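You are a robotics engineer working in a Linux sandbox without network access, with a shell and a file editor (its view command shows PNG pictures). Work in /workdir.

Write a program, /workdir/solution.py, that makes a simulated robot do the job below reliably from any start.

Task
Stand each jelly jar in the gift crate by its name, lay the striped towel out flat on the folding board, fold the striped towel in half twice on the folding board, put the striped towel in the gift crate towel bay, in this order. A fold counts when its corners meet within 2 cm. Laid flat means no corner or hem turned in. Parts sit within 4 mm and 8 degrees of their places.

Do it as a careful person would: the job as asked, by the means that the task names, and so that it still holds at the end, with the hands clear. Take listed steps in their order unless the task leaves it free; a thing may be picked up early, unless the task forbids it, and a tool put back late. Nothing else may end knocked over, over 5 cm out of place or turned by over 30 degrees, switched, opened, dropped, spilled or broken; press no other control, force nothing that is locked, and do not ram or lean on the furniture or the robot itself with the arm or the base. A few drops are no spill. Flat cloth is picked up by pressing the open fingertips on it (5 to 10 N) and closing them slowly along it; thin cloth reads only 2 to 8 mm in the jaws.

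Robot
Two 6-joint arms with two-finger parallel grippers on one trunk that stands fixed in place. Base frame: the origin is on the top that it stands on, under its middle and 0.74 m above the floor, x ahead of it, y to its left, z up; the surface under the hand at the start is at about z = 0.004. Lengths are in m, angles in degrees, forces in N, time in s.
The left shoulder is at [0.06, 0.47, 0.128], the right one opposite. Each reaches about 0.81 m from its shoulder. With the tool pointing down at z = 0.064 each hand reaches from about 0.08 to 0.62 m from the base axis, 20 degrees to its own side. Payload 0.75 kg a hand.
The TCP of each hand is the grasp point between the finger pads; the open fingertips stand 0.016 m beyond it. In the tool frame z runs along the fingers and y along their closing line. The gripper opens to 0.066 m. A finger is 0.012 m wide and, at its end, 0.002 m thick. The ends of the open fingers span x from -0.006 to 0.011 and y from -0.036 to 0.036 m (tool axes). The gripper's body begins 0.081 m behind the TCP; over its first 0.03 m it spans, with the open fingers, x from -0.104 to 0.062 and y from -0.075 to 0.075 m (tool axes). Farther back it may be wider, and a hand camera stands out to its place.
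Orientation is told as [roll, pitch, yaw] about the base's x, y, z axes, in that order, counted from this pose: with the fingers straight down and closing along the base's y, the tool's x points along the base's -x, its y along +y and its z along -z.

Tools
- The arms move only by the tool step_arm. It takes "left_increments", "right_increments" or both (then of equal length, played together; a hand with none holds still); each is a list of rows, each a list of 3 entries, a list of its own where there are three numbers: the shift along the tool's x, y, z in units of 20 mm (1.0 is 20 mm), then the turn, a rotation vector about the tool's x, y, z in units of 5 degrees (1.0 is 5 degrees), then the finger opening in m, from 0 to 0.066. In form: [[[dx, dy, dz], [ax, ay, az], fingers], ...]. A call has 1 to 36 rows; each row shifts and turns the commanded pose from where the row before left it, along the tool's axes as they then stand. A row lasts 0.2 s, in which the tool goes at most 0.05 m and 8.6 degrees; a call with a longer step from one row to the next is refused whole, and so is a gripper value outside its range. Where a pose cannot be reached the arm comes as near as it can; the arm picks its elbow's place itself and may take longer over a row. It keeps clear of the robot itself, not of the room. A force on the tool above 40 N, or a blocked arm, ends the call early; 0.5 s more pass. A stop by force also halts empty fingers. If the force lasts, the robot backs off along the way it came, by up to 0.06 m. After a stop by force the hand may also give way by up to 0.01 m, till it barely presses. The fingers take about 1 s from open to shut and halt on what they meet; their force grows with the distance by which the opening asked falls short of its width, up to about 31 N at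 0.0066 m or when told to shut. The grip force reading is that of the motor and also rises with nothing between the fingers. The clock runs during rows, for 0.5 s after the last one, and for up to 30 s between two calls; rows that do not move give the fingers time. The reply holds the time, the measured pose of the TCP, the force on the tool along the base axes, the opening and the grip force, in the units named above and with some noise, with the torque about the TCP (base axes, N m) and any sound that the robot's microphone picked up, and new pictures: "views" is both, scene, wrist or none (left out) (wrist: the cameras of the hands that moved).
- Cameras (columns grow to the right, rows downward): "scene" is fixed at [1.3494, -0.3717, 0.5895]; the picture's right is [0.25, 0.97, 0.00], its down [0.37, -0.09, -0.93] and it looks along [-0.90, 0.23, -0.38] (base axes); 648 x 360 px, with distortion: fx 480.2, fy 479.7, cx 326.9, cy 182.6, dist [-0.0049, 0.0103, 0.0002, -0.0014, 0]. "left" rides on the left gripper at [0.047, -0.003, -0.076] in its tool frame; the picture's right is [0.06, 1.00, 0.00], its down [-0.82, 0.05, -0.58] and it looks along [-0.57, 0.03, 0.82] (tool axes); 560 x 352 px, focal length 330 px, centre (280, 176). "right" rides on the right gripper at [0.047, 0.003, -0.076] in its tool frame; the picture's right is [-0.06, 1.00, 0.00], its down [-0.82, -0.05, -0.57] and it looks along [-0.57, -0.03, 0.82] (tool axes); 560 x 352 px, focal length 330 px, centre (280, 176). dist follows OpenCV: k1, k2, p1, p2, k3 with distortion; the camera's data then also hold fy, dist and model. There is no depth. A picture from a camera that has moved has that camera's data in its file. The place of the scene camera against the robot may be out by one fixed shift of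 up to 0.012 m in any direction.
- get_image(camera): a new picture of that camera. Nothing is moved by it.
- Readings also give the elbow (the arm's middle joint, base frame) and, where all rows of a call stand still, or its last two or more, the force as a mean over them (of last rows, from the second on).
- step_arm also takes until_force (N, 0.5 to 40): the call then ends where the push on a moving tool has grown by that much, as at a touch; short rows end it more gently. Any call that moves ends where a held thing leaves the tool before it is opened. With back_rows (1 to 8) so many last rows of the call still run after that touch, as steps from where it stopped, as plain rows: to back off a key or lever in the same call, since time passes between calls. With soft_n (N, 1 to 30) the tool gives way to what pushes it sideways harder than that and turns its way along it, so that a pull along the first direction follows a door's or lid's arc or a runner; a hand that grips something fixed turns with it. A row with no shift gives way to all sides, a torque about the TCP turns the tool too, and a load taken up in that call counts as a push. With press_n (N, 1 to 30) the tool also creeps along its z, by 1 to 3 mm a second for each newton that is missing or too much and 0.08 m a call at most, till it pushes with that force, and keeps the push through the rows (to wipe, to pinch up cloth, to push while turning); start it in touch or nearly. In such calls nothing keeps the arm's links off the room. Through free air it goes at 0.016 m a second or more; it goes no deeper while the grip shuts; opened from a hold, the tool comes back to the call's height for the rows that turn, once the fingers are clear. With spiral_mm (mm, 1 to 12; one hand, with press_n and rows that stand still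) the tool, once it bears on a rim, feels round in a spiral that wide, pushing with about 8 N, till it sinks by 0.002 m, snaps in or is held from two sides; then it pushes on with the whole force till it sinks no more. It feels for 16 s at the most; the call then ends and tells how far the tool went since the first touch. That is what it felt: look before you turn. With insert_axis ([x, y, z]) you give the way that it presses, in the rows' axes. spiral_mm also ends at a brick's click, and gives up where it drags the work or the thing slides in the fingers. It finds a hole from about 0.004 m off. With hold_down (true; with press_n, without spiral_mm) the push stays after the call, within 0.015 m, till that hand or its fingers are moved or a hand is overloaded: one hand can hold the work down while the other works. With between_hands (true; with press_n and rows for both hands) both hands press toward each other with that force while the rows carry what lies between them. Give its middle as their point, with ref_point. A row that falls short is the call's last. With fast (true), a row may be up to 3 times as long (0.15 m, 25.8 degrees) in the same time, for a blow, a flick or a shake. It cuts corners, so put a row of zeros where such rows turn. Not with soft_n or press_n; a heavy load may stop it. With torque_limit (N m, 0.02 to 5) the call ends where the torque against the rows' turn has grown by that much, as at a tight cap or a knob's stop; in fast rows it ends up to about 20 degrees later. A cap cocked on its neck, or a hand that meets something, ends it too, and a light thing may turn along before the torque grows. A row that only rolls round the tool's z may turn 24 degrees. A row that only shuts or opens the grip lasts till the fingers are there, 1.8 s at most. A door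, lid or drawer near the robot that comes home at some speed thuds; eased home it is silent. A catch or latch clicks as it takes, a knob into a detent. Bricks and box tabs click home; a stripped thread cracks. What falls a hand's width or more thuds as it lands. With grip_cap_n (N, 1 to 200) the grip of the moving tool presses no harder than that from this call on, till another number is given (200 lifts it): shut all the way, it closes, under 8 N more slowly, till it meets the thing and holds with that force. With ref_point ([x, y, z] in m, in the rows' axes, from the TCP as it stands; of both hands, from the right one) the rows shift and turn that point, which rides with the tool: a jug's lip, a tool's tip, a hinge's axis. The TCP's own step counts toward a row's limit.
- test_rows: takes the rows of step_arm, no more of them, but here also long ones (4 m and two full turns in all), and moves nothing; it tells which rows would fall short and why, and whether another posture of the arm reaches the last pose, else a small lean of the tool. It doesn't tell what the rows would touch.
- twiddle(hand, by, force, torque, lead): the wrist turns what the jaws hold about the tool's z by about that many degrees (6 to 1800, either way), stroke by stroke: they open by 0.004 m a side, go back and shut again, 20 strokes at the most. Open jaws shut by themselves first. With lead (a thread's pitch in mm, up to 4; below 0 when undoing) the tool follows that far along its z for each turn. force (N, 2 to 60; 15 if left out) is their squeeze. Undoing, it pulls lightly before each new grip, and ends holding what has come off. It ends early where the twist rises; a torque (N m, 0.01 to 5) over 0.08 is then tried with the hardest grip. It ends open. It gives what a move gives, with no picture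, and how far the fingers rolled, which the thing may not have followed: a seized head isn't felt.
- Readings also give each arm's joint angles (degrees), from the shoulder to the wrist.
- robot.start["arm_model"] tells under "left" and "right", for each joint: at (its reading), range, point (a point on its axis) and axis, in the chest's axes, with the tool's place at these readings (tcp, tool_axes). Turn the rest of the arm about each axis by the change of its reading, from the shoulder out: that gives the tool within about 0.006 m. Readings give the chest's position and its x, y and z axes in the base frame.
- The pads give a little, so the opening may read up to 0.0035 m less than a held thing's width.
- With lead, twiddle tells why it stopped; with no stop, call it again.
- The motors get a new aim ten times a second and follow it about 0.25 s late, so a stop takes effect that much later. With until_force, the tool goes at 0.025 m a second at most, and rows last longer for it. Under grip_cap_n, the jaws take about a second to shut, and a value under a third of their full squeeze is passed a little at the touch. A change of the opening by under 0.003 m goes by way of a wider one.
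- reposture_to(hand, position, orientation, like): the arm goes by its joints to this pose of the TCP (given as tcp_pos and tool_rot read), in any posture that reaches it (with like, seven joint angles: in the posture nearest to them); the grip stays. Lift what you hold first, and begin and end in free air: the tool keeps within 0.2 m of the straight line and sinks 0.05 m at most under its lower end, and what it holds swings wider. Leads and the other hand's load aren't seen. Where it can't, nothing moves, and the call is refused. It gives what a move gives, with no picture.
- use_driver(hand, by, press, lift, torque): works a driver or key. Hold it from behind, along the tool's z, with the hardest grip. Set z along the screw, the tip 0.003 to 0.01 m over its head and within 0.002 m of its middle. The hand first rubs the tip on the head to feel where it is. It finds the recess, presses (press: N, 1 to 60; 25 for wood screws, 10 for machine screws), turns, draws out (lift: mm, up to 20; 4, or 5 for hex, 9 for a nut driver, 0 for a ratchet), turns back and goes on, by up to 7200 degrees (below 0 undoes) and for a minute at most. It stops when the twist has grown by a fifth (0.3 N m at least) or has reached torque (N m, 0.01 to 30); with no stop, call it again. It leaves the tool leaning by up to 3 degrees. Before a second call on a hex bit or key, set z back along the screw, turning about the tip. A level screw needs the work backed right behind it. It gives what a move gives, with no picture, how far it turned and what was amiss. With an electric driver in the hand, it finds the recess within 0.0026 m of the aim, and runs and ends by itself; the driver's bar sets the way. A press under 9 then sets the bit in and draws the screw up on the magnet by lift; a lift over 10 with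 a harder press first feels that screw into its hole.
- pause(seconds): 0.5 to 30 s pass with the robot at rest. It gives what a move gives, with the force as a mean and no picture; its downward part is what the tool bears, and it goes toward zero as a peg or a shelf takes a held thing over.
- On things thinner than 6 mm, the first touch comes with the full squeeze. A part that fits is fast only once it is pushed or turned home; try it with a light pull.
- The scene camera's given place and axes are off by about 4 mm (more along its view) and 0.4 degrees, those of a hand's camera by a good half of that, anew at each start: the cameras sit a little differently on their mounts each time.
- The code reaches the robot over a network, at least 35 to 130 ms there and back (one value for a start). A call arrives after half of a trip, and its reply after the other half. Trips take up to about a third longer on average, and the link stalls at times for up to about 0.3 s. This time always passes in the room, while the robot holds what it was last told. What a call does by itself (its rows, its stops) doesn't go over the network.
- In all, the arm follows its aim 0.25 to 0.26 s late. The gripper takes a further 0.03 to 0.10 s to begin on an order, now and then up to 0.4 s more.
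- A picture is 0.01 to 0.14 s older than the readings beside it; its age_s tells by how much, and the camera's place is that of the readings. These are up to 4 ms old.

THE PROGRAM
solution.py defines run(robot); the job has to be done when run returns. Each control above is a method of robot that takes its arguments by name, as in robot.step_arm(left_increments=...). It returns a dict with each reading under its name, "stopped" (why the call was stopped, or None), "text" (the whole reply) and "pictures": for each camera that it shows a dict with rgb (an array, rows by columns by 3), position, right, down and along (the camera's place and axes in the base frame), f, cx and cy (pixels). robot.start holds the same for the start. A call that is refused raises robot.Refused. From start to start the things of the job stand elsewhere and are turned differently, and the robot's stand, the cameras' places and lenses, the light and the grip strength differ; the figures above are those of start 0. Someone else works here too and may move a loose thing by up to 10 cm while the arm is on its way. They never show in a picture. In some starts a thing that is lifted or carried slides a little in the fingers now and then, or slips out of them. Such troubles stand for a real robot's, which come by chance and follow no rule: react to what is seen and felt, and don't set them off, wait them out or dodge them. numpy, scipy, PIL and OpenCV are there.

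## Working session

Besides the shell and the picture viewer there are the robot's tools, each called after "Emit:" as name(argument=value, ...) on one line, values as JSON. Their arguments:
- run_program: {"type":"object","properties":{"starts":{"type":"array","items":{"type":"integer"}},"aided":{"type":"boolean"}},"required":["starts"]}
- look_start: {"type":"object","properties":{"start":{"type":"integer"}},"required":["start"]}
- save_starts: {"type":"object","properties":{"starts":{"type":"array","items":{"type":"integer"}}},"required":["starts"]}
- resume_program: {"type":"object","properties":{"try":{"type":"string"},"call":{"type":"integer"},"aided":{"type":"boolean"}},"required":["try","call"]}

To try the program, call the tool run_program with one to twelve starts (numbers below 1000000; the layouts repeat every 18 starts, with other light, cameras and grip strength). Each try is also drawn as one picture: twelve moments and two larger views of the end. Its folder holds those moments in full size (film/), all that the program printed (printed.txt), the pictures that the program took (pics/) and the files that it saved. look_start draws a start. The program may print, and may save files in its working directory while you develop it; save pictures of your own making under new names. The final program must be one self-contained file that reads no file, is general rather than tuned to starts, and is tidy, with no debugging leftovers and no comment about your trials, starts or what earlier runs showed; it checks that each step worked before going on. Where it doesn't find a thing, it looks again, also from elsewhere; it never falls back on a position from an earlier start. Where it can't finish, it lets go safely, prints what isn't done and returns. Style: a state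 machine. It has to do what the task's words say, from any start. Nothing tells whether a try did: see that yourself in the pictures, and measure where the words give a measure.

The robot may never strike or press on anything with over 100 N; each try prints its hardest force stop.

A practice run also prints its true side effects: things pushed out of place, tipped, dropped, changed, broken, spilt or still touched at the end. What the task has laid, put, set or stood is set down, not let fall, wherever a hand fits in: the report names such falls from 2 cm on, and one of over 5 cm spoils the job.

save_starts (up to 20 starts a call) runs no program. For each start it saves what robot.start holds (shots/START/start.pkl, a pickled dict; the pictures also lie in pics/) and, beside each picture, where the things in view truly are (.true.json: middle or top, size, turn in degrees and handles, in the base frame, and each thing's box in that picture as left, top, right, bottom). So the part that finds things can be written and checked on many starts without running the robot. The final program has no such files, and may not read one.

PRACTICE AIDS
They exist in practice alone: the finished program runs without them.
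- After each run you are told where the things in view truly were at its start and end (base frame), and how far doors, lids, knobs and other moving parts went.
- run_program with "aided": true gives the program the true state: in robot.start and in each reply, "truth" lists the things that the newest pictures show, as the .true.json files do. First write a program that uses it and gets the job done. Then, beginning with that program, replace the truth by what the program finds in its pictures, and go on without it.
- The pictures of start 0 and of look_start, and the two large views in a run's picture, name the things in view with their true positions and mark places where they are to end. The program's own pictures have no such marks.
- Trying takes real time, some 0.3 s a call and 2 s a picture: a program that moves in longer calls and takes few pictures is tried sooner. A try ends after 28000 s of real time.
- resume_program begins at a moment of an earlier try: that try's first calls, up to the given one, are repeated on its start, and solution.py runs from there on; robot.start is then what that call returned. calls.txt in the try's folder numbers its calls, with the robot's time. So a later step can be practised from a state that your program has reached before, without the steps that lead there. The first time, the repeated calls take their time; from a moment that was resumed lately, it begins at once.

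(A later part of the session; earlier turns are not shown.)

```bash
cd /workdir; cat dev/parts/20_arm.py dev/parts/30_board.py
```

```text
# ---------------------------------------------------------------- arms

Goal = namedtuple("Goal", "at axes opening", defaults=(None, None, None))    # None: stays as it is


class Arm:
    """Kinematics, calibration and state of one arm."""

    UPPER_ARM = np.array([0.06, 0.0, 0.30])
    FOREARM = 0.30
    HAND = 0.1997 + FINGERTIP
    WRIST_TO_TOOL = turn(1, 90)
    CAMERA_AT = np.array([0.047, 0.0, -0.076 - FINGERTIP])
    CAMERA_PITCH = 35.0

    def __init__(self, name, start):
        model = start["arm_model"][name]
        self.name = name
        self.side = 1.0 if name == "left" else -1.0
        self.senses = np.array([-self.side, 1, 1, -self.side, 1, -self.side])
        self.shoulder = np.add(start["chest position"], model["point"][1])
        self.limits = np.delete(model["range"], 2, axis=0)
        self.errors = np.zeros(12)      # joint offsets, then the camera's turn and shift on its mount
        self.opening = OPEN
        self.take_readings(start)
        self.aim = self.reading         # the commanded pose, in the readings' terms
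        self.goal = self.pose           # where the last move was to end, in true terms

    def take_readings(self, reply):
        axes = Rotation.from_euler("xyz", reply[self.name + "_tool_rot"], degrees=True).as_matrix() @ FINGERS_DOWN
        self.reading = Pose(np.array(reply[self.name + "_tcp_pos"]) + FINGERTIP * axes[:, 2], axes)
        self.joints = np.delete(reply[self.name + "_joint angles"], 2)
        self.width = reply[self.name + "_grip_width"]
        self.force = np.array(reply[self.name + "_ft_force"])

    def forward(self, joints):
        q = joints * self.senses
        upper = turn(2, q[0]) @ turn(1, q[1])
        lower = upper @ turn(1, q[2] - 90)
        hand = lower @ turn(0, q[3]) @ turn(1, q[4]) @ turn(0, q[5])
        at = self.shoulder + upper @ self.UPPER_ARM + self.FOREARM * lower[:, 0] + self.HAND * hand[:, 0]
        return Pose(at, hand @ self.WRIST_TO_TOOL)

    def inverse(self, pose):
        """Joint angles for a pose, with the arm stretched toward it where it is out of reach."""
        wrist = pose.at - self.HAND * pose.axes[:, 2] - self.shoulder
        span, upper = length(wrist), length(self.UPPER_ARM)
        rise = np.degrees(np.arcsin(wrist[2] / span))
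        at_shoulder, at_wrist = (np.degrees(np.arccos(np.clip((a * a + span * span - b * b) / (2 * a * span), -1, 1)))
                                 for a, b in ((upper, self.FOREARM), (self.FOREARM, upper)))
        shoulder = heading(self.UPPER_ARM[::2]) - rise - at_shoulder
        slope = at_wrist - rise
        hand = (turn(2, heading(wrist)) @ turn(1, slope)).T @ pose.axes @ self.WRIST_TO_TOOL.T
        wrist_joints = np.degrees([np.arctan2(hand[1, 0], -hand[2, 0]), np.arccos(np.clip(hand[0, 0], -1, 1)),
                                   np.arctan2(hand[0, 1], hand[0, 2])])
        return np.array([heading(wrist), shoulder, slope + 90 - shoulder, *wrist_joints]) * self.senses

    def offset_by(self, pose, joints, offsets):
        """The pose, carried along with the hand as the joints turn by the offsets."""
        before, after = self.forward(joints), self.forward(joints + offsets)
        change = after.axes @ before.axes.T
        return Pose(after.at + change @ (pose.at - before.at), change @ pose.axes)

    @property
    def pose(self):
        return self.offset_by(self.reading, self.joints, self.errors[:6])

    def as_read(self, pose):
        return self.offset_by(pose, self.inverse(pose), -self.errors[:6])

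    def camera(self, told, joints, errors):
        """True pose of the hand camera from the one that came with its picture."""
        at, axes = self.offset_by(told, joints, errors[:6])
        return Pose(at + axes @ errors[9:], axes @ spin(errors[6:9]))

    def reaches(self, pose):
        """Whether the arm gets there with room to spare, short of a stretched elbow or a straight wrist."""
        joints = self.inverse(pose) - self.errors[:6]
        inside = (joints > self.limits[:, 0] + 4) & (joints < self.limits[:, 1] - 4)
        return inside.all() and joints[2] > 32 and joints[4] > 15 and abs(joints[3]) < 100

    def upright(self, at, yaw, least=0.0):
        """The pose at this place and yaw that leans no farther away from the shoulder than it has to."""
        for lean in np.arange(least, 81, 2.0):
            pose = Pose(np.array(at, float), tool_axes(yaw, lean, self.bearing(at)))
            if self.reaches(pose):
                return pose
        raise Trouble(f"the {self.name} hand does not reach {np.round(at, 2)}")

    def level(self, at, yaw, most):
        """The most upright pose at this place and yaw that has both fingertips equally high, or None."""
        for lean in sorted(np.arange(-most, most + 1, 2.0), key=abs):
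            pose = Pose(np.array(at, float), tool_axes(yaw, lean))
            if self.reaches(pose):
                return pose
        return None

    def roll(self, at, yaw):
        """About how far the wrist is turned from its middle at this place and yaw."""
        return wrap(yaw - self.bearing(at))

    def bearing(self, point):
        return heading(np.asarray(point)[:2] - self.shoulder[:2])

    def viewpoint(self, target, yaw, lean, distance):
        """The pose in which the camera looks at the target from that distance."""
        sight = tool_axes(yaw, lean + self.CAMERA_PITCH)[:, 2]
        axes = tool_axes(yaw, lean)
        return Pose(target - distance * sight - axes @ self.CAMERA_AT, axes)

    def by_least_turn(self, yaws):
        now = self.roll(self.goal.at, yaw_and_lean(self.goal.axes)[0])
        return sorted(yaws, key=lambda yaw: abs(self.roll(self.goal.at, yaw) - now))

    def vantage(self, target, distance, yaws):
        """A viewpoint in reach that looks as steeply down as it can, from one of these yaws."""
        for reach in distance * np.array([1.0, 0.9, 0.8, 0.7, 0.6]):
            for lean in range(-35, 0 if reach > 0.75 * distance else 40, 5):
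                for yaw in yaws:
                    pose = self.viewpoint(target, yaw, lean, reach)
                    if self.reaches(pose) and self.is_clear(pose):
                        return pose
        raise Trouble(f"the {self.name} camera finds no view of {np.round(target, 2)}")

    def is_clear(self, pose):
        """Whether the hand keeps away from the table, its own shoulder and the pole in the middle."""
        hand = pose.at - np.outer([0.0, 0.1, 0.2], pose.axes[:, 2])
        return (pose.at[2] > 0.1 and length(hand[:, :2] - self.shoulder[:2]).min() > 0.13
                and length(hand[:, :2]).min() > 0.15)

    def between(self, start, end, share):
        """A pose on the straight way between two others, which does not turn the wrist through its stop."""
        (yaw, lean), (end_yaw, end_lean) = yaw_and_lean(start.axes), yaw_and_lean(end.axes)
        yaw += share * (self.roll(end.at, end_yaw) - self.roll(start.at, yaw)
                        + wrap(self.bearing(end.at) - self.bearing(start.at)))
        lean = lean + share * (end_lean - lean)
        return Pose(start.at + share * (end.at - start.at), tool_axes(yaw, length(lean), heading(lean)))

    def rows_to(self, goal, count):
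        """`count` rows of step_arm along the straight way to the goal."""
        start, opening = self.goal, self.opening
        left_over = self.as_read(start)
        lag = self.aim.at - left_over.at, spin_between(left_over.axes, self.aim.axes)
        rows = []
        for share in np.arange(1, count + 1) / count:
            at, axes = self.as_read(self.between(start, goal, share))
            aim = Pose(at + (1 - share) * lag[0], axes @ spin((1 - share) * lag[1]))
            shift = aim.at - self.aim.at - FINGERTIP * (aim.axes[:, 2] - self.aim.axes[:, 2])
            self.opening = opening + share * (goal.opening - opening)
            rows.append([(shift @ self.aim.axes / 0.02).tolist(), (spin_between(self.aim.axes, aim.axes) / 5).tolist(),
                         float(np.clip(self.opening, SHUT, OPEN))])
            self.aim = aim
        self.goal = Pose(goal.at, goal.axes)
        return rows

    def complete(self, goal):
        goal = Goal(*goal)
        return Goal(self.goal.at if goal.at is None else np.array(goal.at, float),
                    self.goal.axes if goal.axes is None else goal.axes,
                    self.opening if goal.opening is None else goal.opening)

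    def rows_needed(self, goal, speed):
        """Rows that keep a move within the speed and within what a row may do."""
        poses = [self.aim] + [self.as_read(self.between(self.goal, goal, share)) for share in np.arange(7) / 6]
        angles, ways = np.array([(length(spin_between(a.axes, b.axes)), length(a.at - b.at))
                                 for a, b in zip(poses, poses[1:])]).T
        angle = angles[0] + 6 * angles[1:].max()
        way = ways[0] + 6 * ways[1:].max() + FINGERTIP * np.radians(angle)
        return int(np.ceil(max(way / min(0.2 * speed, 0.045), angle / 7.8, 1e-3)))


class Rig:
    """Both arms and the cameras, in true terms."""

    MOST_ROWS = 36

    def __init__(self, robot):
        self.robot = robot
        self.left, self.right = Arm("left", robot.start), Arm("right", robot.start)
        self.arms = (self.left, self.right)
        self.scene_errors = np.zeros(6)     # the scene camera's turn and shift

    def other(self, arm):
        return self.right if arm is self.left else self.left

    def move(self, paths, speed=0.2, least_rows=1, rest=0, **options):
        """Take each arm through its goals, in step with the other. Returns why it was stopped, or None."""
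        rows = {arm: [] for arm in paths}
        for leg in zip(*paths.values()):
            goals = {arm: arm.complete(goal) for arm, goal in zip(paths, leg)}
            count = max(least_rows, *(arm.rows_needed(goal, speed) for arm, goal in goals.items()))
            for arm, goal in goals.items():
                rows[arm] += arm.rows_to(goal, count)
        for arm in paths:
            rows[arm] += [[[0, 0, 0], [0, 0, 0], rows[arm][-1][2]]] * rest
        for first in range(0, max(map(len, rows.values())), self.MOST_ROWS):
            call = {arm.name + "_increments": rows[arm][first:first + self.MOST_ROWS] for arm in paths}
            reply = self.robot.step_arm(**call, views="none", **options)
            for arm in self.arms:
                arm.take_readings(reply)
            if reply["stopped"] or "press_n" in options:
                for arm in paths:
                    arm.aim, arm.goal = arm.reading, arm.pose
            if reply["stopped"]:
                return reply["stopped"]
        return None

    def go(self, arm, *goals, **options):
        return self.move({arm: goals}, **options)

    def travel(self, arm, pose, opening=None):
        """Take a free hand to a pose and let it come to rest."""
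        self.go(arm, Goal(*pose, opening), speed=0.25, rest=1)

    def park(self, *arms):
        self.move({arm: [Goal([0.3, arm.side * 0.4, 0.25], tool_axes(-arm.side * 30), OPEN)] for arm in arms}, 0.25)

    def settle(self, arms, within=0.0015, tries=3):
        """Make up for sag and friction until the readings agree with the last goals."""
        for _ in range(tries):
            off = [arm for arm in arms if length(arm.pose.at - arm.goal.at) > within
                   or length(spin_between(arm.pose.axes, arm.goal.axes)) > 600 * within]
            if not off:
                return
            for arm in off:
                arm.aim = arm.reading
            self.move({arm: [Goal()] for arm in off})

    def look(self, arm=None):
        """A new picture from an arm's camera, or from the scene camera."""
        name = arm.name if arm else "scene"
        view = View(self.robot.get_image(camera=name)["pictures"][name])
        view.arm, view.told = arm, Pose(view.at, view.axes)
        view.joints = arm.joints if arm else None
        view.at, view.axes = self.camera(view, arm.errors if arm else self.scene_errors)
        return view

    @staticmethod
    def camera(view, errors):
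        if view.arm:
            return view.arm.camera(view.told, view.joints, errors)
        return Pose(view.told.at + errors[3:], view.told.axes @ spin(errors[:3]))
# ---------------------------------------------------------------- the board, and calibration on it

def find_board(view):
    """Rough place of the board: the brown rectangle with table around it. None if it is not seen."""
    grid = Grid((0.25, 0.0), (0.45, 0.8), 0.005)
    above = view.from_above(grid, BOARD_TOP)
    brown = is_board(above).astype(np.float32)
    patch = Grid((0, 0), 0.3, grid.cell).points()
    best = (0.45, None)
    for yaw in range(-45, 46, 3):
        beyond = (abs(Frame(np.zeros(2), yaw).local(patch)) - BOARD_HALF).max(axis=-1)
        inside, rim = beyond < 0, (beyond > 0) & (beyond < 0.03)
        score = cv2.filter2D(brown, -1, np.float32(inside / inside.sum() - 0.5 * rim / rim.sum()),
                             borderType=cv2.BORDER_CONSTANT)
        if score.max() > best[0]:
            best = (score.max(), Frame(grid.place(np.unravel_index(score.argmax(), score.shape)), yaw))
    return best[1]


def board_edge_points(view, board, search):
    """Where brown turns to yellow within `search` pixels of the board's edges.

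    Gives the sight of each such point, the edge that it belongs to and that edge's height: an edge
    that faces the camera shows its foot.
    """
    corners = board.corners(BOARD_HALF)
    steps = np.arange(-search - 5, search + 5.1, 0.5)
    pixels, edges, heights = [np.zeros((0, 2))], [], []
    for edge in range(4):
        start, end = corners[edge], corners[(edge + 1) % 4]
        along = unit(end - start)
        outward = np.array([along[1], -along[0]])
        beyond = (view.at[:2] - start) @ outward
        if view.arm and beyond > 0.55 * view.at[2]:
            continue        # seen this flatly, the edge may be hidden by what stands beside the board
        z = 0.0 if beyond > 0 else BOARD_TOP
        line = start + np.linspace(0.03, 0.97, 40)[:, None] * (end - start)
        here, ahead, outside = (view.project(at_height(line + 0.001 * d, z)) for d in (0, along, outward))
        across = unit(ahead - here)[:, ::-1] * [1, -1]
        across *= np.sign((across * (outside - here)).sum(axis=1))[:, None]
        tracks = here[:, None] + steps[:, None] * across[:, None]
        colours = np.mean([view.colours(tracks + k * unit(ahead - here)[:, None]) for k in (-1, 0, 1)], axis=0)
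        brown, yellow = (ndimage.minimum_filter1d(test(colours), 4, axis=1) for test in (is_board, is_table))
        greenness = colours[..., 1] / (colours[..., 0] + 1)
        for i, crossing in enumerate(brown[:, :-16] & yellow[:, 16:]):
            found = np.flatnonzero(crossing)
            if len(found) == 0 or np.ptp(found) > 16:
                continue
            first = int(np.median(found))
            ramp = greenness[i, first:first + 17]
            share = np.clip((ramp - ramp[:3].mean()) / max(ramp[-3:].mean() - ramp[:3].mean(), 1e-3), 0, 1)
            pixels.append([here[i] + (steps[first] + 0.5 * ((1 - share).sum() - 0.5)) * across[i]])
            edges.append(edge)
            heights.append(z)
    return view.sights(np.concatenate(pixels)), np.array(edges, int), np.array(heights)


def calibrate(rig, views, board):
    """Fit the arms' and cameras' errors and the board's place to the board's edges in the views.

    Returns the board and, for each view, the number of edge points that agree with the fit.
    """
    arm_spread = [1.5, 0.7, 0.7, 3.0, 2.0, 3.0] + [0.25] * 3 + [0.002] * 3
    spread = np.array(2 * arm_spread + [0.5] * 3 + [0.008] * 3 + [0.03, 0.03, 3.0])
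    part = {rig.left: slice(0, 12), rig.right: slice(12, 24), None: slice(24, 30)}

    def board_of(x):
        return Frame(board.centre + x[30:32], board.yaw + x[32])

    def misses(x, view, points):
        sights, edges, heights = points
        at, axes = rig.camera(view, x[part[view.arm]])
        corners = board_of(x).corners(BOARD_HALF)
        start, end = (np.column_stack([corners[k % 4], heights]) - at for k in (edges, edges + 1))
        normal = np.cross(start, end) @ axes
        return view.focal[0] * (normal * sights).sum(axis=1) / length(normal[:, :2])

    x = np.zeros(33)
    for search, tolerance in ((60, 6.0), (20, 2.0), (6, 1.0)):
        found = [board_edge_points(view, board_of(x), search if view.arm else min(search, 15)) for view in views]

        def residuals(scaled):
            pixels = np.concatenate([misses(scaled * spread, *pair) for pair in zip(views, found)]) / tolerance
            return np.concatenate([0.35 * np.sign(pixels) * np.sqrt(np.log1p(pixels ** 2)), scaled])

        x = least_squares(residuals, x / spread, max_nfev=12).x * spread
        for view in views:
            view.at, view.axes = rig.camera(view, x[part[view.arm]])
    for arm in rig.arms:
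        goal = arm.as_read(arm.goal)
        arm.errors = x[part[arm]]
        arm.goal = arm.offset_by(goal, arm.inverse(goal), arm.errors[:6])
    rig.scene_errors = x[part[None]]
    return board_of(x), [int((abs(misses(x, *pair)) < 2).sum()) for pair in zip(views, found)]
```

```bash
cd /workdir; cat dev/parts/40_outline.py dev/parts/50_cloth.py dev/parts/60_spread.py
```

```text
# ---------------------------------------------------------------- seeing the towel

# A point of the outline that sticks out. `flaw` tells in degrees how far it is from a true corner of the
# towel, which is square and has one edge, the long one, along the stripes.
Tip = namedtuple("Tip", "at inward angle flaw long_edge")


def disc(radius):
    return np.uint8(length(np.moveaxis(np.indices((2 * radius + 1,) * 2), 0, -1) - radius) <= radius + 0.3)


def finger_mask(views):
    """The pixels that the open fingers cover: those that are dark in all these views of one hand."""
    dark = np.max([view.rgb.max(axis=2) for view in views], axis=0) < 95
    return cv2.dilate(cv2.morphologyEx(np.uint8(dark), cv2.MORPH_OPEN, disc(2)), disc(5)) > 0


class Outline:
    """The towel as seen from above, from one or more views. Where views overlap, the first counts."""

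    def __init__(self, views, centre, half=0.35, z=BOARD_TOP + 0.002, cell=0.001):
        self.grid = Grid(centre, half, cell)
        self.rgb = np.zeros(self.grid.shape + (3,), np.float32)
        self.seen = np.zeros(self.grid.shape, bool)
        for view in views:
            pixels = view.project(at_height(self.grid.points(), z)).astype(np.float32)
            free = np.pad(np.ones(np.subtract(view.rgb.shape[:2], 4), np.uint8), 2)
            if view.arm:
                free[view.arm.fingers] = 0
            new = (cv2.remap(free, pixels, None, cv2.INTER_NEAREST) > 0) & ~self.seen
            self.rgb[new] = view.colours(pixels)[new]
            self.seen |= new
        red, green, blue = np.moveaxis(self.rgb + 4, -1, 0)
        self.blue = self.seen & (blue > 1.25 * red) & (blue > 1.05 * green) & (blue > 35)
        self.blue = cv2.morphologyEx(np.uint8(self.blue), cv2.MORPH_OPEN, disc(1)) > 0
        from_blue = ndimage.distance_transform_edt(~self.blue) * cell
        table = (from_blue > 0.01) & (from_blue < 0.04) & is_table(self.rgb)
        palest_table = np.percentile((blue / red)[table], 98) if table.sum() > 50 else 0.0
        white = self.seen & (blue > max(0.76, palest_table + 0.05) * red) & (blue > 70)
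        cloth = np.uint8(self.blue | (white & (from_blue < 0.01)))
        cloth = cv2.morphologyEx(cloth, cv2.MORPH_CLOSE, disc(round(0.003 / cell)))
        parts, count = ndimage.label(cloth)
        self.mask = np.zeros(self.grid.shape, bool)
        if count:
            self.mask = ndimage.binary_fill_holes(parts == 1 + np.bincount(parts[self.blue], minlength=2)[1:].argmax())
        self.area = self.mask.sum() * cell ** 2
        self.points = self.grid.place(np.argwhere(self.mask))
        self.hidden = ndimage.distance_transform_edt(self.seen) * cell     # distance to what is not seen

    def border(self):
        """The outline's points in order, and whether each is a true edge rather than the end of the view."""
        contours, _ = cv2.findContours(np.uint8(self.mask), cv2.RETR_EXTERNAL, cv2.CHAIN_APPROX_NONE)
        index = max(contours, key=len)[:, 0, ::-1]
        return self.grid.place(index), self.hidden[tuple(index.T)] > 0.004

    def stripes(self, point, radius):
        """Heading of the stripes around a point, and how well they agree on it (0 to 1)."""
        whiteness = ndimage.gaussian_filter(np.minimum((self.rgb[..., 0] + 4) / (self.rgb[..., 2] + 4), 1), 1.0)
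        near = (length(self.grid.points() - point) < radius) & (cv2.erode(np.uint8(self.mask), disc(4)) > 0)
        along_x, along_y = (slope[near] for slope in np.gradient(whiteness))
        slopes = (along_x + 1j * along_y) ** 2
        return np.degrees(np.angle(slopes.sum())) / 2 + 90, abs(slopes.sum()) / max(abs(slopes).sum(), 1e-9)

    def tips(self, radius=0.025):
        """The corners of the outline, best first."""
        if self.area < 0.001:
            return []
        points, true_edge = self.border()
        kernel = disc(round(radius / self.grid.cell)).astype(np.float32)
        cover = cv2.filter2D(np.float32(self.mask | ~self.seen), -1, kernel / kernel.sum())
        angles = 360 * self.grid.read(cover, points)
        sharpest = ndimage.minimum_filter1d(angles, round(1.6 * radius / self.grid.cell), mode="wrap")
        tips = []
        for i in sorted(np.flatnonzero((angles == sharpest) & (angles < 155) & true_edge), key=angles.__getitem__):
            if all(length(points[i] - tip.at) > 0.02 for tip in tips):
                tips.append(self.tip(np.roll(points, -i, axis=0)))
        return sorted(tips, key=lambda tip: tip.flaw)

    def tip(self, points):
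        """The tip at the first of the outline's points, from the straight lines of its two edges."""
        middles, ways, bends = [], [], []
        for side in (points[:60], points[:-61:-1]):
            away = np.maximum.accumulate(length(side - points[0]))
            edge = side[(away > 0.006) & (away < 0.036)] if away[-1] > 0.012 else side
            way, across = np.linalg.svd(edge - edge.mean(axis=0), full_matrices=False)[2]
            middles.append(edge.mean(axis=0))
            ways.append(way * np.sign(way @ (middles[-1] - points[0])))
            bends.append(np.std(edge @ across))
        angle = abs(wrap(heading(ways[0]) - heading(ways[1])))
        at = middles[0] + ways[0] * np.linalg.lstsq(np.transpose([ways[0], -ways[1]]), middles[1] - middles[0])[0][0]
        blunt = length(at - points[0])
        at = at if blunt < 0.006 else points[0]
        inward = unit(unit(middles[0] - at) + unit(middles[1] - at))
        stripes, clear = self.stripes(at + 0.02 * inward, 0.028)
        askew = [abs(wrap(heading(way) - stripes, 180)) for way in ways]
        flaw = 0.7 * abs(angle - 90) + min(askew) + 60 * (1 - clear) + 5000 * sum(bends) + 1000 * min(blunt, 0.01)
        return Tip(at, inward, angle, flaw, ways[int(np.argmin(askew))])
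# ---------------------------------------------------------------- handling cloth

TOWEL = np.array([0.25, 0.34])          # across and along the stripes
CLOTH_TOP = BOARD_TOP + 0.002

# A pinch: its place, the way its ridge runs into the cloth, and the shift of the hand while it closes.
Grip = namedtuple("Grip", "at inward shift opening", defaults=(np.zeros(2), 0.052))


def tip_grip(tip):
    """A pinch across a tip of any shape."""
    return Grip(tip.at + (0.038 if tip.flaw < 35 else 0.028) * tip.inward, tip.inward)


def corner_grip(tip, along):
    """A pinch that gathers the start of the corner's edge `along`, and leaves the rest of it where it lies."""
    across = unit(tip.inward - (tip.inward @ along) * along)
    return Grip(tip.at + 0.034 * along + 0.013 * across, across, 0.024 * along)


class Cloth:
    """Looking at the towel, pinching it, carrying it and letting it go."""

    PINCH_FORCE = 7
    MOST_LEAN = 22
    GATHERED = 0.06         # of an edge, by a corner grip

    def __init__(self, rig, board):
        self.rig, self.board = rig, board
        self.facing = {}        # hand -> its yaw less the heading from its pinch into the cloth

    def overview(self, target, arm=None, distance=0.46, yaws=(90, -90)):
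        """The towel's outline from high above a point, with the longer side of the view along y."""
        arm = arm or self.rig.right
        pose = arm.vantage(at_height(target, CLOTH_TOP), distance, arm.by_least_turn(yaws))
        self.rig.travel(arm, pose, OPEN)
        return Outline([self.rig.look(arm)], target)

    def pinch_pose(self, arm, grip):
        """The pose for a pinch whose ridge runs into the cloth, or as nearly so as the arm reaches."""
        at = at_height(grip.at, BOARD_TOP)
        for askew in (0, 10, -10, 20, -20, 30, -30):
            yaw = min(heading(grip.inward) + askew + np.array([0, 180]), key=lambda yaw: abs(arm.roll(at, yaw)))
            poses = [arm.level(at + at_height(shift, 0), yaw, self.MOST_LEAN if abs(askew) > 10 else 14)
                     for shift in (np.zeros(2), grip.shift)]
            if all(poses):
                return Pose(at, min(poses, key=lambda pose: -pose.axes[2, 2]).axes)
        return None

    def close_look(self, arm, tip, grip):
        """The same tip as the hand's camera sees it from close above. None if it is no longer there."""
        pose = self.pinch_pose(arm, grip)
        if pose is None:
            return None
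        yaw, _ = yaw_and_lean(pose.axes)
        at = at_height((tip.at + grip.at) / 2 - 0.035 * toward(yaw), CLOTH_TOP) - 0.11 * pose.axes[:, 2]
        self.rig.travel(arm, arm.level(at, yaw, 40) or arm.upright(at, yaw), OPEN)
        outline = Outline([self.rig.look(arm)], tip.at, 0.1)
        same = [other for other in outline.tips() if length(other.at - tip.at) < 0.025 and other.inward @ tip.inward > 0.5]
        if same:
            return min(same, key=lambda other: length(other.at - tip.at))
        still_there = outline.area and length(outline.border()[0] - tip.at).min() < 0.015
        return tip if still_there else None

    def pinch(self, grips):
        """Press the open fingertips on the cloth and close them along it. Tells whether all hands hold."""
        rig, arms = self.rig, list(grips)
        poses = {arm: self.pinch_pose(arm, grip) for arm, grip in grips.items()}
        if not all(poses.values()):
            return False
        yaws = {arm: yaw_and_lean(pose.axes)[0] for arm, pose in poses.items()}
        rig.move({arm: [Goal(*arm.upright(pose.at + 0.06 * UP, yaws[arm]), grips[arm].opening),
                        Goal(pose.at + 0.02 * UP, pose.axes)] for arm, pose in poses.items()})
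        rig.settle(arms, 0.002, 2)
        rig.move({arm: [Goal(pose.at + 0.006 * UP)] for arm, pose in poses.items()}, speed=0.05)
        rig.move({arm: [Goal()] for arm in arms}, least_rows=5, press_n=self.PINCH_FORCE)
        closing = {arm: [Goal(arm.goal.at + at_height(grips[arm].shift, 0), None, SHUT)] for arm in arms}
        if rig.move(closing, least_rows=8, rest=2, press_n=self.PINCH_FORCE):
            rig.move({arm: [Goal(opening=SHUT)] for arm in arms}, rest=3)
        for arm in arms:
            self.facing[arm] = yaws[arm] - heading(grips[arm].inward)
        rig.move({arm: [self.held(arm, arm.pose.at + 0.025 * UP, heading(grips[arm].inward))] for arm in arms}, speed=0.08)
        return all(map(self.holds, arms))

    @staticmethod
    def holds(arm):
        return arm.opening == SHUT and arm.width > 0.0006

    def held(self, arm, at, inward):
        """The pose in which a hand's pinch is at this place with its cloth leading off toward `inward`."""
        roll = np.clip(arm.roll(at, inward + self.facing[arm]), -160, 160)
        return arm.upright(at, arm.bearing(at) + roll)

    def carry(self, ways, speed=0.2):
        """Take each hand's pinch along its (x, y, z, inward) points. Tells whether all hands still hold."""
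        self.rig.move({arm: [self.held(arm, point[:3], point[3]) for point in way] for arm, way in ways.items()}, speed)
        return all(map(self.holds, ways))

    def release(self, arms, outward=None, press=None):
        """Open and lift off. With `outward`, the outer fingers draw the gathered cloth out as they open."""
        shifts = {arm: at_height(outward[arm] if outward else np.zeros(2), 0) for arm in arms}
        options = {"press_n": press} if press else {}
        if press:
            self.rig.move({arm: [Goal()] for arm in arms}, least_rows=4, **options)
        self.rig.move({arm: [Goal(arm.goal.at + shifts[arm], None, 0.05)] for arm in arms}, least_rows=6 if outward else 2, rest=2, **options)
        self.rig.move({arm: [arm.upright(arm.goal.at + 0.06 * UP, yaw_and_lean(arm.goal.axes)[0])] for arm in arms},
                      speed=0.12)

    def put_down(self, arms):
        """Lower whatever the hands still hold onto the board and let go."""
        for arm in arms:
            if self.holds(arm):
                at = at_height(arm.goal.at, 0.02)
                at[0] = np.clip(at[0], *(self.board.centre[0] + np.array([-0.1, 0.08])))
                self.rig.go(arm, arm.upright(at, yaw_and_lean(arm.goal.axes)[0]), speed=0.15)
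        self.release(arms)

    def take(self, wanted):
        """Look closely at each hand's (tip, way to grip it) and pinch it. Returns the tips, or None."""
        tips = {arm: self.close_look(arm, tip, grip(tip)) for arm, (tip, grip) in wanted.items()}
        if not all(tips.values()):
            return None
        if self.pinch({arm: wanted[arm][1](tip) for arm, tip in tips.items()}):
            return tips
        self.put_down(list(tips))
        return None
# ---------------------------------------------------------------- spreading the towel

def long_edge_grip(way):
    """How to grip a corner by the edge that leads about this way."""
    def grip(tip):
        return corner_grip(tip, tip.long_edge if tip.flaw < 35 and tip.long_edge @ way > 0.7 else way)
    return grip


class Rectangle:
    """The rectangle, square to the stripes, round a towel that lies open or folded."""

    def __init__(self, outline):
        yaw = wrap(outline.stripes(outline.points.mean(axis=0), 0.3)[0] - 90, 180)
        low, high = np.percentile(Frame(np.zeros(2), yaw).local(outline.points), [0.2, 99.8], axis=0)
        self.frame, self.size = Frame(Frame(np.zeros(2), yaw).place((low + high) / 2), yaw), high - low
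        self.corners = self.frame.corners(self.size / 2)        # from near right round to near left
        tips = outline.tips()
        self.tips = [min(tips, key=lambda tip: length(tip.at - corner)) for corner in self.corners]
        self.gaps = np.array([length(tip.at - corner) for tip, corner in zip(self.tips, self.corners)])
        self.across, self.along = toward(yaw), toward(yaw + 90)


class Spreader:
    """Gets the towel from a heap to flat, one handling at a time.

    Hung from a corner and dragged, the towel trails the opposite corner. Held by those two and laid
    down it makes a triangle, which shows a third one. Held by a long edge it hangs, and lies, flat.
    """

    DIAGONAL = length(TOWEL)
    LEFT_END = 0.165        # on the board, where the left hand still reaches

    def __init__(self, cloth):
        self.cloth, self.rig, self.board = cloth, cloth.rig, cloth.board
        self.tried = []         # places of the tips that gave no hold
        self.left_end = None    # where the last drag let go

    def way(self, points):
        """Points told on the board as (x, y, z, inward), in the base frame."""
        return [(*self.board.place(point[:2]), point[2], point[3] + self.board.yaw) for point in points]

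    def drag(self, tip):
        """Hang the towel from this tip, and drag it out to the left."""
        cloth, right = self.cloth, self.rig.right
        if not cloth.take({right: (tip, tip_grip)}):
            self.tried.append(tip.at)
            return False
        inward, end = heading(tip.inward) - self.board.yaw, self.LEFT_END
        x, y = self.board.local(right.goal.at)
        start = max(end - 0.56, -0.53 - self.board.centre[1])
        way = [(x, y, 0.12, inward), (0.0, start + 0.03, 0.33, inward), (0.0, start, 0.44, -90)]
        way += [(-0.04 * share, start + share * (end - start), 0.44 - 0.428 * share, -90) for share in (0.25, 0.5, 0.75, 1)]
        held = cloth.carry({right: self.way(way)})
        self.left_end, self.tried = right.goal.at[:2], []
        cloth.release([right])
        return held

    def open_diagonal(self, left_tip, right_tip):
        """Lay the towel as a triangle, trade the right corner for the long edge's other end, and lay it flat."""
        cloth, (left, right) = self.cloth, self.rig.arms
        if not cloth.take({left: (left_tip, tip_grip), right: (right_tip, tip_grip)}):
            self.tried += [left_tip.at, right_tip.at]
            return False
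        end, span = self.LEFT_END, self.DIAGONAL - 0.085
        near = 0.2 - self.board.centre[0]
        path = [(near + x, z) for x, z in ((0.13, 0.12), (0.23, 0.24), (0.22, 0.21), (0.13, 0.13), (0.04, 0.05), (0, 0.015))]
        self.left_end, self.tried = None, []
        if not cloth.carry({left: self.way([(x, end, z, -90) for x, z in path]),
                            right: self.way([(x, end - span, z, 90) for x, z in path])}):
            cloth.put_down([left, right])
            return False
        cloth.release([right])
        expected = self.board.place([near + 0.18, end - 0.24])
        for _ in range(2):
            tips = cloth.overview(self.board.place([near + 0.11, end - 0.24]), distance=0.4).tips()
            tips = [tip for tip in tips if length(tip.at - expected) < 0.1]
            apex = min(tips, key=lambda tip: tip.flaw + 500 * length(tip.at - expected), default=None)
            if apex and cloth.take({right: (apex, long_edge_grip(unit(left.goal.at[:2] - apex.at)))}):
                cloth.facing[left] += 55        # its ridge is to lead to the towel's middle, not straight across
                return self.lay(1, slack=0.005)
        cloth.put_down([left])
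        return False

    def lay(self, sense, slack=0.0):
        """Hang the towel from the long edge that the hands hold, and lay it toward +x (1) or -x (-1)."""
        cloth, (left, right) = self.cloth, self.rig.arms
        half, shift = TOWEL[1] / 2 - cloth.GATHERED - slack, 0.012
        back, edge = (self.board.centre[0] - 0.175, 0.46 - self.board.centre[0]) if sense > 0 else (0.17, 0.122)
        here = np.mean([self.board.local(arm.goal.at)[0] for arm in (left, right)]) * sense
        path = [(here, 0.12), ((here - back) / 2, 0.27), (-back, 0.28)]
        path += [(-back + share * (edge + back), 0.265 - 0.255 * share ** 1.2) for share in (0.15, 0.4, 0.7, 0.93, 1)]
        ways = {arm: self.way([(sense * x, shift + arm.side * half, z, 90 + 90 * sense) for x, z in path])
                for arm in (left, right)}
        if not cloth.carry({arm: way[:3] for arm, way in ways.items()}):
            cloth.put_down([left, right])
            return False
        self.rig.settle([left, right], 0.003, 1)
        self.rig.look()
        held = cloth.carry({arm: way[3:] for arm, way in ways.items()})
        self.rig.look()
        cloth.release([left, right], {arm: 0.024 * toward(self.board.yaw + 90 * arm.side) for arm in (left, right)}, PRESS)
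        return held

    def doubt(self, tip):
        return tip.flaw + 60 * sum(length(tip.at - at) < 0.03 for at in self.tried)

    def handle(self, outline):
        """Do the most useful thing to the towel as it lies. Tells whether it was flat already."""
        cloth, (left, right) = self.cloth, self.rig.arms
        tips = outline.tips()
        if outline.area > 0.66 * TOWEL.prod():
            box = Rectangle(outline)
            dbg('OPEN', box.frame, box.size, outline.area, np.round(box.gaps, 3), [round(t.flaw) for t in box.tips])
            if box.gaps.max() < 0.014 and (abs(box.size - TOWEL) < 0.025).all():
                return True
            grips = {left: long_edge_grip(-box.along), right: long_edge_grip(box.along)}
            edges = {-1: {left: box.tips[3], right: box.tips[0]}, 1: {left: box.tips[2], right: box.tips[1]}}
            usable = [sense for sense, edge in edges.items() if abs(box.frame.yaw - self.board.yaw) < 50
                      and all(cloth.pinch_pose(arm, grips[arm](tip)) for arm, tip in edge.items())]
            if usable:
                sense = min(usable, key=lambda sense: sum(map(self.doubt, edges[sense].values())))
                if cloth.take({arm: (tip, grips[arm]) for arm, tip in edges[sense].items()}):
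                    self.lay(sense)
                else:
                    self.tried += [tip.at for tip in edges[sense].values()]
                return False
        pairs = [(a, b) for a in tips for b in tips if a.at[1] > b.at[1] and cloth.pinch_pose(left, tip_grip(a))]
        ends = max(pairs, key=lambda pair: length(pair[0].at - pair[1].at), default=None)
        dbg('SPAN', ends and length(ends[0].at - ends[1].at), outline.area, [(t.at, round(t.flaw)) for t in tips])
        if ends and length(ends[0].at - ends[1].at) > self.DIAGONAL - 0.04 and len(self.tried) < 4:
            self.open_diagonal(*ends)
            return False
        tips = [tip for tip in tips if cloth.pinch_pose(right, tip_grip(tip))]
        middle = outline.points.mean(axis=0) if self.left_end is None else self.left_end
        self.drag(min(tips, key=lambda tip: self.doubt(tip) - 500 * length(tip.at - middle)))
        return False
```

```bash
cd /workdir/dev; cat build.py debug.py common.py e5.py fake.py t4.py show.py
```

```text
"""build.py [exp]: concatenates parts into solution.py; with an experiment file it adds the debug wrapper."""
import glob,sys,os
D=os.path.dirname(os.path.abspath(__file__))
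def core(): return "\n\n".join(open(f).read() for f in sorted(glob.glob(D+'/parts/*.py')))
if __name__=='__main__':
    s=core(); open(D+'/core.py','w').write(s)
    if len(sys.argv)>1 and sys.argv[1]!='final':
        s+="\n\n"+open(D+'/debug.py').read()+"\n\n"+open(D+'/'+sys.argv[1]).read()
    if len(sys.argv)>1:
        compile(s,'solution.py','exec'); open(D+'/../solution.py','w').write(s); print(len(s.splitlines()),'lines')
import pickle as _pickle, time as _time, traceback as _tb, sys as _sys
np.set_printoptions(precision=4,suppress=True,linewidth=200)
_F=open('dbg.txt','w')
def dbg(*a):
    _F.write(' '.join(str(x) for x in a)+'\n'); _F.flush()
class Spy:
    def __init__(s,robot):
        s._r=robot; s.start=robot.start; s.Refused=robot.Refused; s.n=0; s.t=0; s.truth={}; s.log=[]; s.views=[]; s._take(robot.start)
    def _take(s,r):
        for t in r.get('truth',[]) or []: s.truth[t['name']]=t
        s.t=r.get('time',s.t)
    def __getattr__(s,name):
        f=getattr(s._r,name)
        def g(**kw):
            r=f(**kw); s.n+=1; s._take(r); s.last=r
            fr=_sys._getframe(1); names=[]
            while fr and len(names)<3:
                if fr.f_code.co_name not in('move','go','look','<dictcomp>','<genexpr>','_look'): names.append(fr.f_code.co_name)
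                fr=fr.f_back
            s.where='<'.join(names)
            if name=='get_image':
                t=s.truth.get('striped towel',{}) if r.get('truth') else {}
                dbg('#%d t%.0f PIC%d'%(s.n,s.t,len(s.views)),kw['camera'],s.where,t.get('own_corners',''),t.get('lies_open',''),t.get('top_z',''))
            else:
                hs=[h for h in('left','right') if h+'_increments' in kw or kw.get('hand')==h]
                dbg('#%d t%.0f'%(s.n,s.t),s.where,{k:v for k,v in kw.items() if 'incr' not in k and k!='views'} or '',*['%s%d %s %s F%s w%s'%(h[0].upper(),len(kw.get(h+'_increments',[])),r[h+'_tcp_pos'],r[h+'_tool_rot'],r[h+'_ft_force'],r[h+'_grip_width']) for h in hs],r['stopped'] or '',*[l for l in r['text'].split('\n') if not l.startswith(('time','left_','right_','chest','left joints','right joints')) and l!=r['stopped']])
            s.log.append({k:v for k,v in r.items() if k not in('pictures','text')})
            return r
        return g
_look0=Rig.look
def _look(self,arm=None,*a,**k):
    v=_look0(self,arm,*a,**k); r=self.robot
    r.views.append(dict(n=r.n,t=r.t,where=r.where,cam=arm.name if arm else 'scene',png=cv2.imencode('.png',v.rgb)[1],view={k:(tuple(x) if k=='told' else x) for k,x in v.__dict__.items() if k not in('rgb','arm') and not k.startswith('_')},
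        truth={t['name']:t for t in r.last.get('truth',[]) or []},poses={x.name:(*x.pose,x.width) for x in self.arms},errors={x.name:x.errors for x in self.arms}))
    return v
Rig.look=_look
def harness(fn):
    def run(robot):
        s=Spy(robot); t0=_time.time()
        try: fn(s)
        except Exception as e:
            dbg(_tb.format_exc()); print('EXC',repr(e))
        finally:
            dbg('real time',round(_time.time()-t0))
            _pickle.dump(dict(views=s.views,log=s.log,start={k:v for k,v in robot.start.items() if k!='pictures'}),open('dump.pkl','wb'))
    return run
def draw(o,name,pts=(),tips=True):
    im=np.uint8(o.rgb[...,::-1]).copy()
    cs,_=cv2.findContours(np.uint8(o.mask),cv2.RETR_EXTERNAL,cv2.CHAIN_APPROX_NONE); cv2.drawContours(im,cs,-1,(0,255,0),1)
    px=lambda p:tuple(int(round(x)) for x in o.grid.index(p)[::-1])
    for t in (o.tips() if tips else []):
        cv2.line(im,px(t.at),px(t.at+0.025*t.inward),(0,0,255),2); cv2.line(im,px(t.at),px(t.at+0.03*t.long_edge),(0,255,255),2); cv2.putText(im,'%d'%t.flaw,px(t.at-0.02*t.inward),0,0.6,(255,0,255),2)
    for p in pts: cv2.circle(im,px(np.asarray(p)),5,(0,255,255),2)
    cv2.imwrite('o_%s.png'%name,im)
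import os
START=int(os.getcwd().split('start')[-1].split('_')[0]) if 'start' in os.getcwd() else -1
def survey(rig):
    scene=rig.look(); board=find_board(scene); views=[scene]
    L,R=rig.left,rig.right
    rig.park(L,R)
    for arm,plan in((L,[(-105,0,.35,.1),(-75,15,.35,0),(-60,0,.42,.1)]),(R,[(-15,-25,.35,0),(90,15,.35,-.05),(150,-35,.35,-.05)])):
        for yaw,lean,dist,dy in plan:
            rig.travel(arm,arm.viewpoint(at_height(board.place([0,dy]),BOARD_TOP),yaw,lean,dist)); views.append(rig.look(arm))
        if arm is L: rig.park(arm)
        arm.fingers=finger_mask(views[-3:])
    board,n=calibrate(rig,views,board)
    dbg('board',board,n)
    return board
def true_corners(rig):
    return np.array(rig.robot.truth['striped towel']['own_corners'])
def restore(rig,name):
    import glob,re
    r,s=name.split('_'); d=glob.glob('/workdir/runs/%03d_*start%s'%(int(r),s))[0]
    if os.path.exists(d+'/state.pkl'): st=_pickle.load(open(d+'/state.pkl','rb'))
    else:
        D=_pickle.load(open(d+'/dump.pkl','rb')); V=D['views']
        class W: pass
        def w(v): x=W(); x.rgb=cv2.imdecode(v['png'],1); return x
        m=re.search(r'board Frame\(centre=array\(\[(.*),(.*)\]\), yaw=np.float64\((.*?)\)',open(d+'/dbg.txt').read())
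        st=dict(errors=V[-1]['errors'],fingers={n:finger_mask([w(v) for v in V if v['cam']==n][:3]) for n in('left','right')},board=([float(m[1]),float(m[2])],float(m[3])))
    for a in rig.arms:
        a.errors=st['errors'][a.name]; a.fingers=st['fingers'][a.name]; a.goal=a.pose; a.opening=SHUT if a.width<0.02 else a.width
    _pickle.dump(st,open('state.pkl','wb'))
    return Frame(np.array(st['board'][0]),st['board'][1])
exec(open('/workdir/dev/common.py').read())
PRESS=3 if START%2 else None
def pairs(rig):
    C=true_corners(rig); return 'pairs 0-1 %.3f 2-3 %.3f | 0-3 %.3f 1-2 %.3f'%tuple(length(C[a]-C[b]) for a,b in((0,1),(2,3),(0,3),(1,2)))
def fold1(cloth,box,short,zend,peak=0.095):
    rig=cloth.rig; L,R=rig.arms
    tips=cloth.take({L:(box.tips[3],long_edge_grip(-box.along)),R:(box.tips[0],long_edge_grip(box.along))})
    if not tips: return False
    ways={}
    for a,k in((L,2),(R,1)):
        s=a.goal.at[:2]; e=box.tips[k].at-short*box.across-a.side*cloth.GATHERED*box.along
        ways[a]=[(*(s+u*(e-s)),z,box.frame.yaw) for u,z in((0.1,0.05),(0.3,peak*0.9),(0.5,peak),(0.7,peak*0.8),(0.9,zend+0.015),(1,zend))]
    cloth.carry({a:w[:3] for a,w in ways.items()},0.12); rig.look(); rig.look(R)
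    cloth.carry({a:w[3:] for a,w in ways.items()},0.12); rig.look(); rig.look(R)
    cloth.release([L,R],{a:a.side*0.024*box.along for a in(L,R)}); rig.look(R); rig.park(L)
    return True
def fold2(cloth,box,short,zend,lean,peak=0.13):
    rig=cloth.rig; L,R=rig.arms
    way=-box.along if lean else box.along
    s=box.frame.centre-way*(box.size[1]/2-0.014); e=box.frame.centre+way*(box.size[1]/2-short)
    if not cloth.pinch({R:Grip(s,way,np.zeros(2),0.062)}): cloth.put_down([R]); return False
    rig.look(R); h=heading(way)
    P=[cloth.held(R,[*(s+u*(e-s)),z],h) for u,z in((0.1,0.05),(0.3,peak*0.9),(0.5,peak),(0.7,peak*0.8),(0.9,zend+0.02),(1,zend))]
    if lean: P=[Pose(p.at,tool_axes(yaw_and_lean(p.axes)[0],lean*u,h+180)) for p,u in zip(P,(.2,.6,1,1,1,1))]
    rig.go(R,*P[:3],speed=0.12); rig.look()
    rig.go(R,*P[3:],speed=0.12); rig.look(); rig.look(R)
    cloth.release([R]); return True
@harness
def run(robot):
    rig=Rig(robot); L,R=rig.left,rig.right
    board=survey(rig); cloth=Cloth(rig,board); sp=Spreader(cloth)
    at=np.array(robot.truth['striped towel']['centre'][:2])
    for it in range(8):
        at=np.array(robot.truth['striped towel']['centre'][:2])
        if it: rig.look(); at=np.array(robot.truth['striped towel']['centre'][:2])
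        o=cloth.overview(at,distance=0.35,yaws=(0,45,-45,90)) if board.local(at)[1]<-0.17 else cloth.overview(board.place([0,0]))
        if sp.handle(o): print('FLAT after',it); break
        if L.goal.at[1]<0.35: rig.park(L)
    else: return
    box=Rectangle(o); dbg('FLAT',pairs(rig),true_corners(rig),box.corners)
    if not fold1(cloth,box,(0.013,0.03)[START//2%2],(0.015,0.03)[START//4%2]): return
    o=cloth.overview(board.place([0.03,0])); print('fold1',pairs(rig)); box=Rectangle(o); dbg('FOLD1',pairs(rig),box.size)
    if not fold2(cloth,box,0.02,0.025,50*(START%3==0)): return
    o=cloth.overview(board.place([0.03,0])); print('fold2',pairs(rig)); dbg('FOLD2',pairs(rig))
"""A kinematic stand-in for the robot, to catch coding errors and reach problems before a run."""
import pickle,copy,numpy as np
from scipy.spatial.transform import Rotation
class Refused(Exception): pass
class Fake:
    Refused=Refused
    def __init__(s,core,start=2):
        s.c=core; s.start=pickle.load(open('/workdir/shots/%d/start.pkl'%start,'rb')); s.r=dict(s.start); s.arms={n:core.Arm(n,s.start) for n in('left','right')}
        s.p={n:[a.reading.at-0.016*a.reading.axes[:,2],a.reading.axes] for n,a in s.arms.items()}; s.t=0; s.verbose=False
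    def step_arm(s,left_increments=None,right_increments=None,**k):
        for n,rows in(('left',left_increments),('right',right_increments)):
            if not rows: continue
            assert len(rows)<=36; at,ax=s.p[n]; a=s.arms[n]
            for i,(d,r,o) in enumerate(rows):
                assert np.linalg.norm(d)*0.02<=0.05 and np.linalg.norm(r)*5<=8.6,(n,d,r)
                at=at+ax@np.array(d)*0.02; ax=ax@s.c.spin(np.array(r)*5)
                P=s.c.Pose(at+0.016*ax[:,2],ax); j=a.inverse(P)
                if not((j>a.limits[:,0])&(j<a.limits[:,1])).all() or j[2]<20 or abs(j-s.r.get('_j'+n,j)).max()>25: print('!!',n,'row',i,P.at.round(3),j.round())
                s.r['_j'+n]=j
            s.p[n]=[at,ax]
            s.r[n+'_tcp_pos']=at; s.r[n+'_tool_rot']=Rotation.from_matrix(ax@s.c.FINGERS_DOWN).as_euler('xyz',degrees=True); s.r[n+'_joint angles']=np.insert(j,2,0); s.r[n+'_grip_width']=max(o,0.002)
            if s.verbose: print(n,len(rows),P.at.round(3),np.round(s.c.yaw_and_lean(ax)[0]),round(s.c.length(s.c.yaw_and_lean(ax)[1])),j.round())
        s.t+=0.5+0.2*len(left_increments or right_increments); s.r['time']=s.t; s.r['stopped']=None
        return dict(s.r)
    def get_image(s,camera): return dict(s.r,pictures=s.start['pictures'])
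import core; from core import *; from fake import Fake
core.dbg=print; core.PRESS=3
src=open('e5.py').read().split('@harness')[0].split('\n',2)[2]; exec(src)
for c in[(0.31,-0.195),(0.26,-0.195),(0.31,-0.045)]:
    print('==',c)
    f=Fake(core); rig=Rig(f); L,R=rig.arms; board=Frame(np.array(c),0.); cloth=Cloth(rig,board); sp=Spreader(cloth)
    for a in rig.arms: a.fingers=np.zeros((352,560),bool)
    rig.park(L,R)
    T=lambda p,h,l=45:Tip(board.place(p),toward(h),90,10,toward(h+l))
    cl=cloth.close_look
    cloth.close_look=lambda arm,tip,g:(cl(arm,tip,g),tip)[1]
    cloth.overview(board.place([0,-.02])); sp.drag(T([0.02,-0.2],80)); cloth.overview(board.place([0,-.02])); f.verbose=False
    for h in range(0,360,45): sp.drag(T([0.05,-0.32],h))
    ov=cloth.overview
    cloth.overview=lambda *a,**k:(ov(*a,**k),type('o',(),{'tips':lambda s:[T([0.07,-0.08],170,-45)]})())[1]
    f.verbose=c==(0.31,-0.195)
    sp.open_diagonal(T([-0.04,0.195],-90),T([0,-0.2],90)); f.verbose=False
    y=toward(90); tips=[T([-.135,-.158],45),T([.115,-.158],135,-45),T([.115,.182],-135),T([-.135,.182],-45,-45)]
    print('near',bool(cloth.take({L:(tips[3],long_edge_grip(-y)),R:(tips[0],long_edge_grip(y))}))); sp.lay(-1)
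    print('far',bool(cloth.take({L:(tips[2],long_edge_grip(-y)),R:(tips[1],long_edge_grip(y))}))); sp.lay(1); print(f.t)
    box=type('b',(),dict(tips=tips,along=y,across=toward(0),frame=Frame(board.place([0.05,0.012]),0),size=TOWEL))
    print(fold1(cloth,box,0.013,0.015),fold2(cloth,box,0.02,0.025,0),fold2(cloth,box,0.02,0.025,50))
"""show.py run_start [pics a-b or list] [cols] [scale] [cam]"""
import sys,glob,pickle,cv2,numpy as np
from mont import montage
def load(name):
    r,s=name.split('_'); return pickle.load(open(glob.glob('/workdir/runs/%03d_*start%s/dump.pkl'%(int(r),s))[0],'rb'))
def rgb(v): return cv2.imdecode(v['png'],1)
if __name__=='__main__':
    ims=[];lab=[]
    for name in sys.argv[1].split(','):
        V=load(name)['views']; idx=[]
        for p in (sys.argv[2] if len(sys.argv)>2 else '7:').split(','):
            if ':' in p: a,b=p.split(':'); idx+=list(range(len(V)))[slice(int(a) if a else None,int(b) if b else None)]
            elif p.lstrip('-').isdigit(): idx+=[int(p)%len(V)] if int(p)<len(V) else []
            else: idx+=[i for i,v in enumerate(V) if p in v['where']]
        for i in idx:
            if len(sys.argv)>5 and V[i]['cam'] not in sys.argv[5]: continue
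            ims.append(rgb(V[i])[...,::-1]); lab.append('%s p%d t%.0f %s %s'%(name,i,V[i]['t'],V[i]['cam'][0],V[i]['where'].split('<')[0]))
    montage(ims,int(sys.argv[3]) if len(sys.argv)>3 else 4,labels=lab,scale=float(sys.argv[4]) if len(sys.argv)>4 else 0.55)
```

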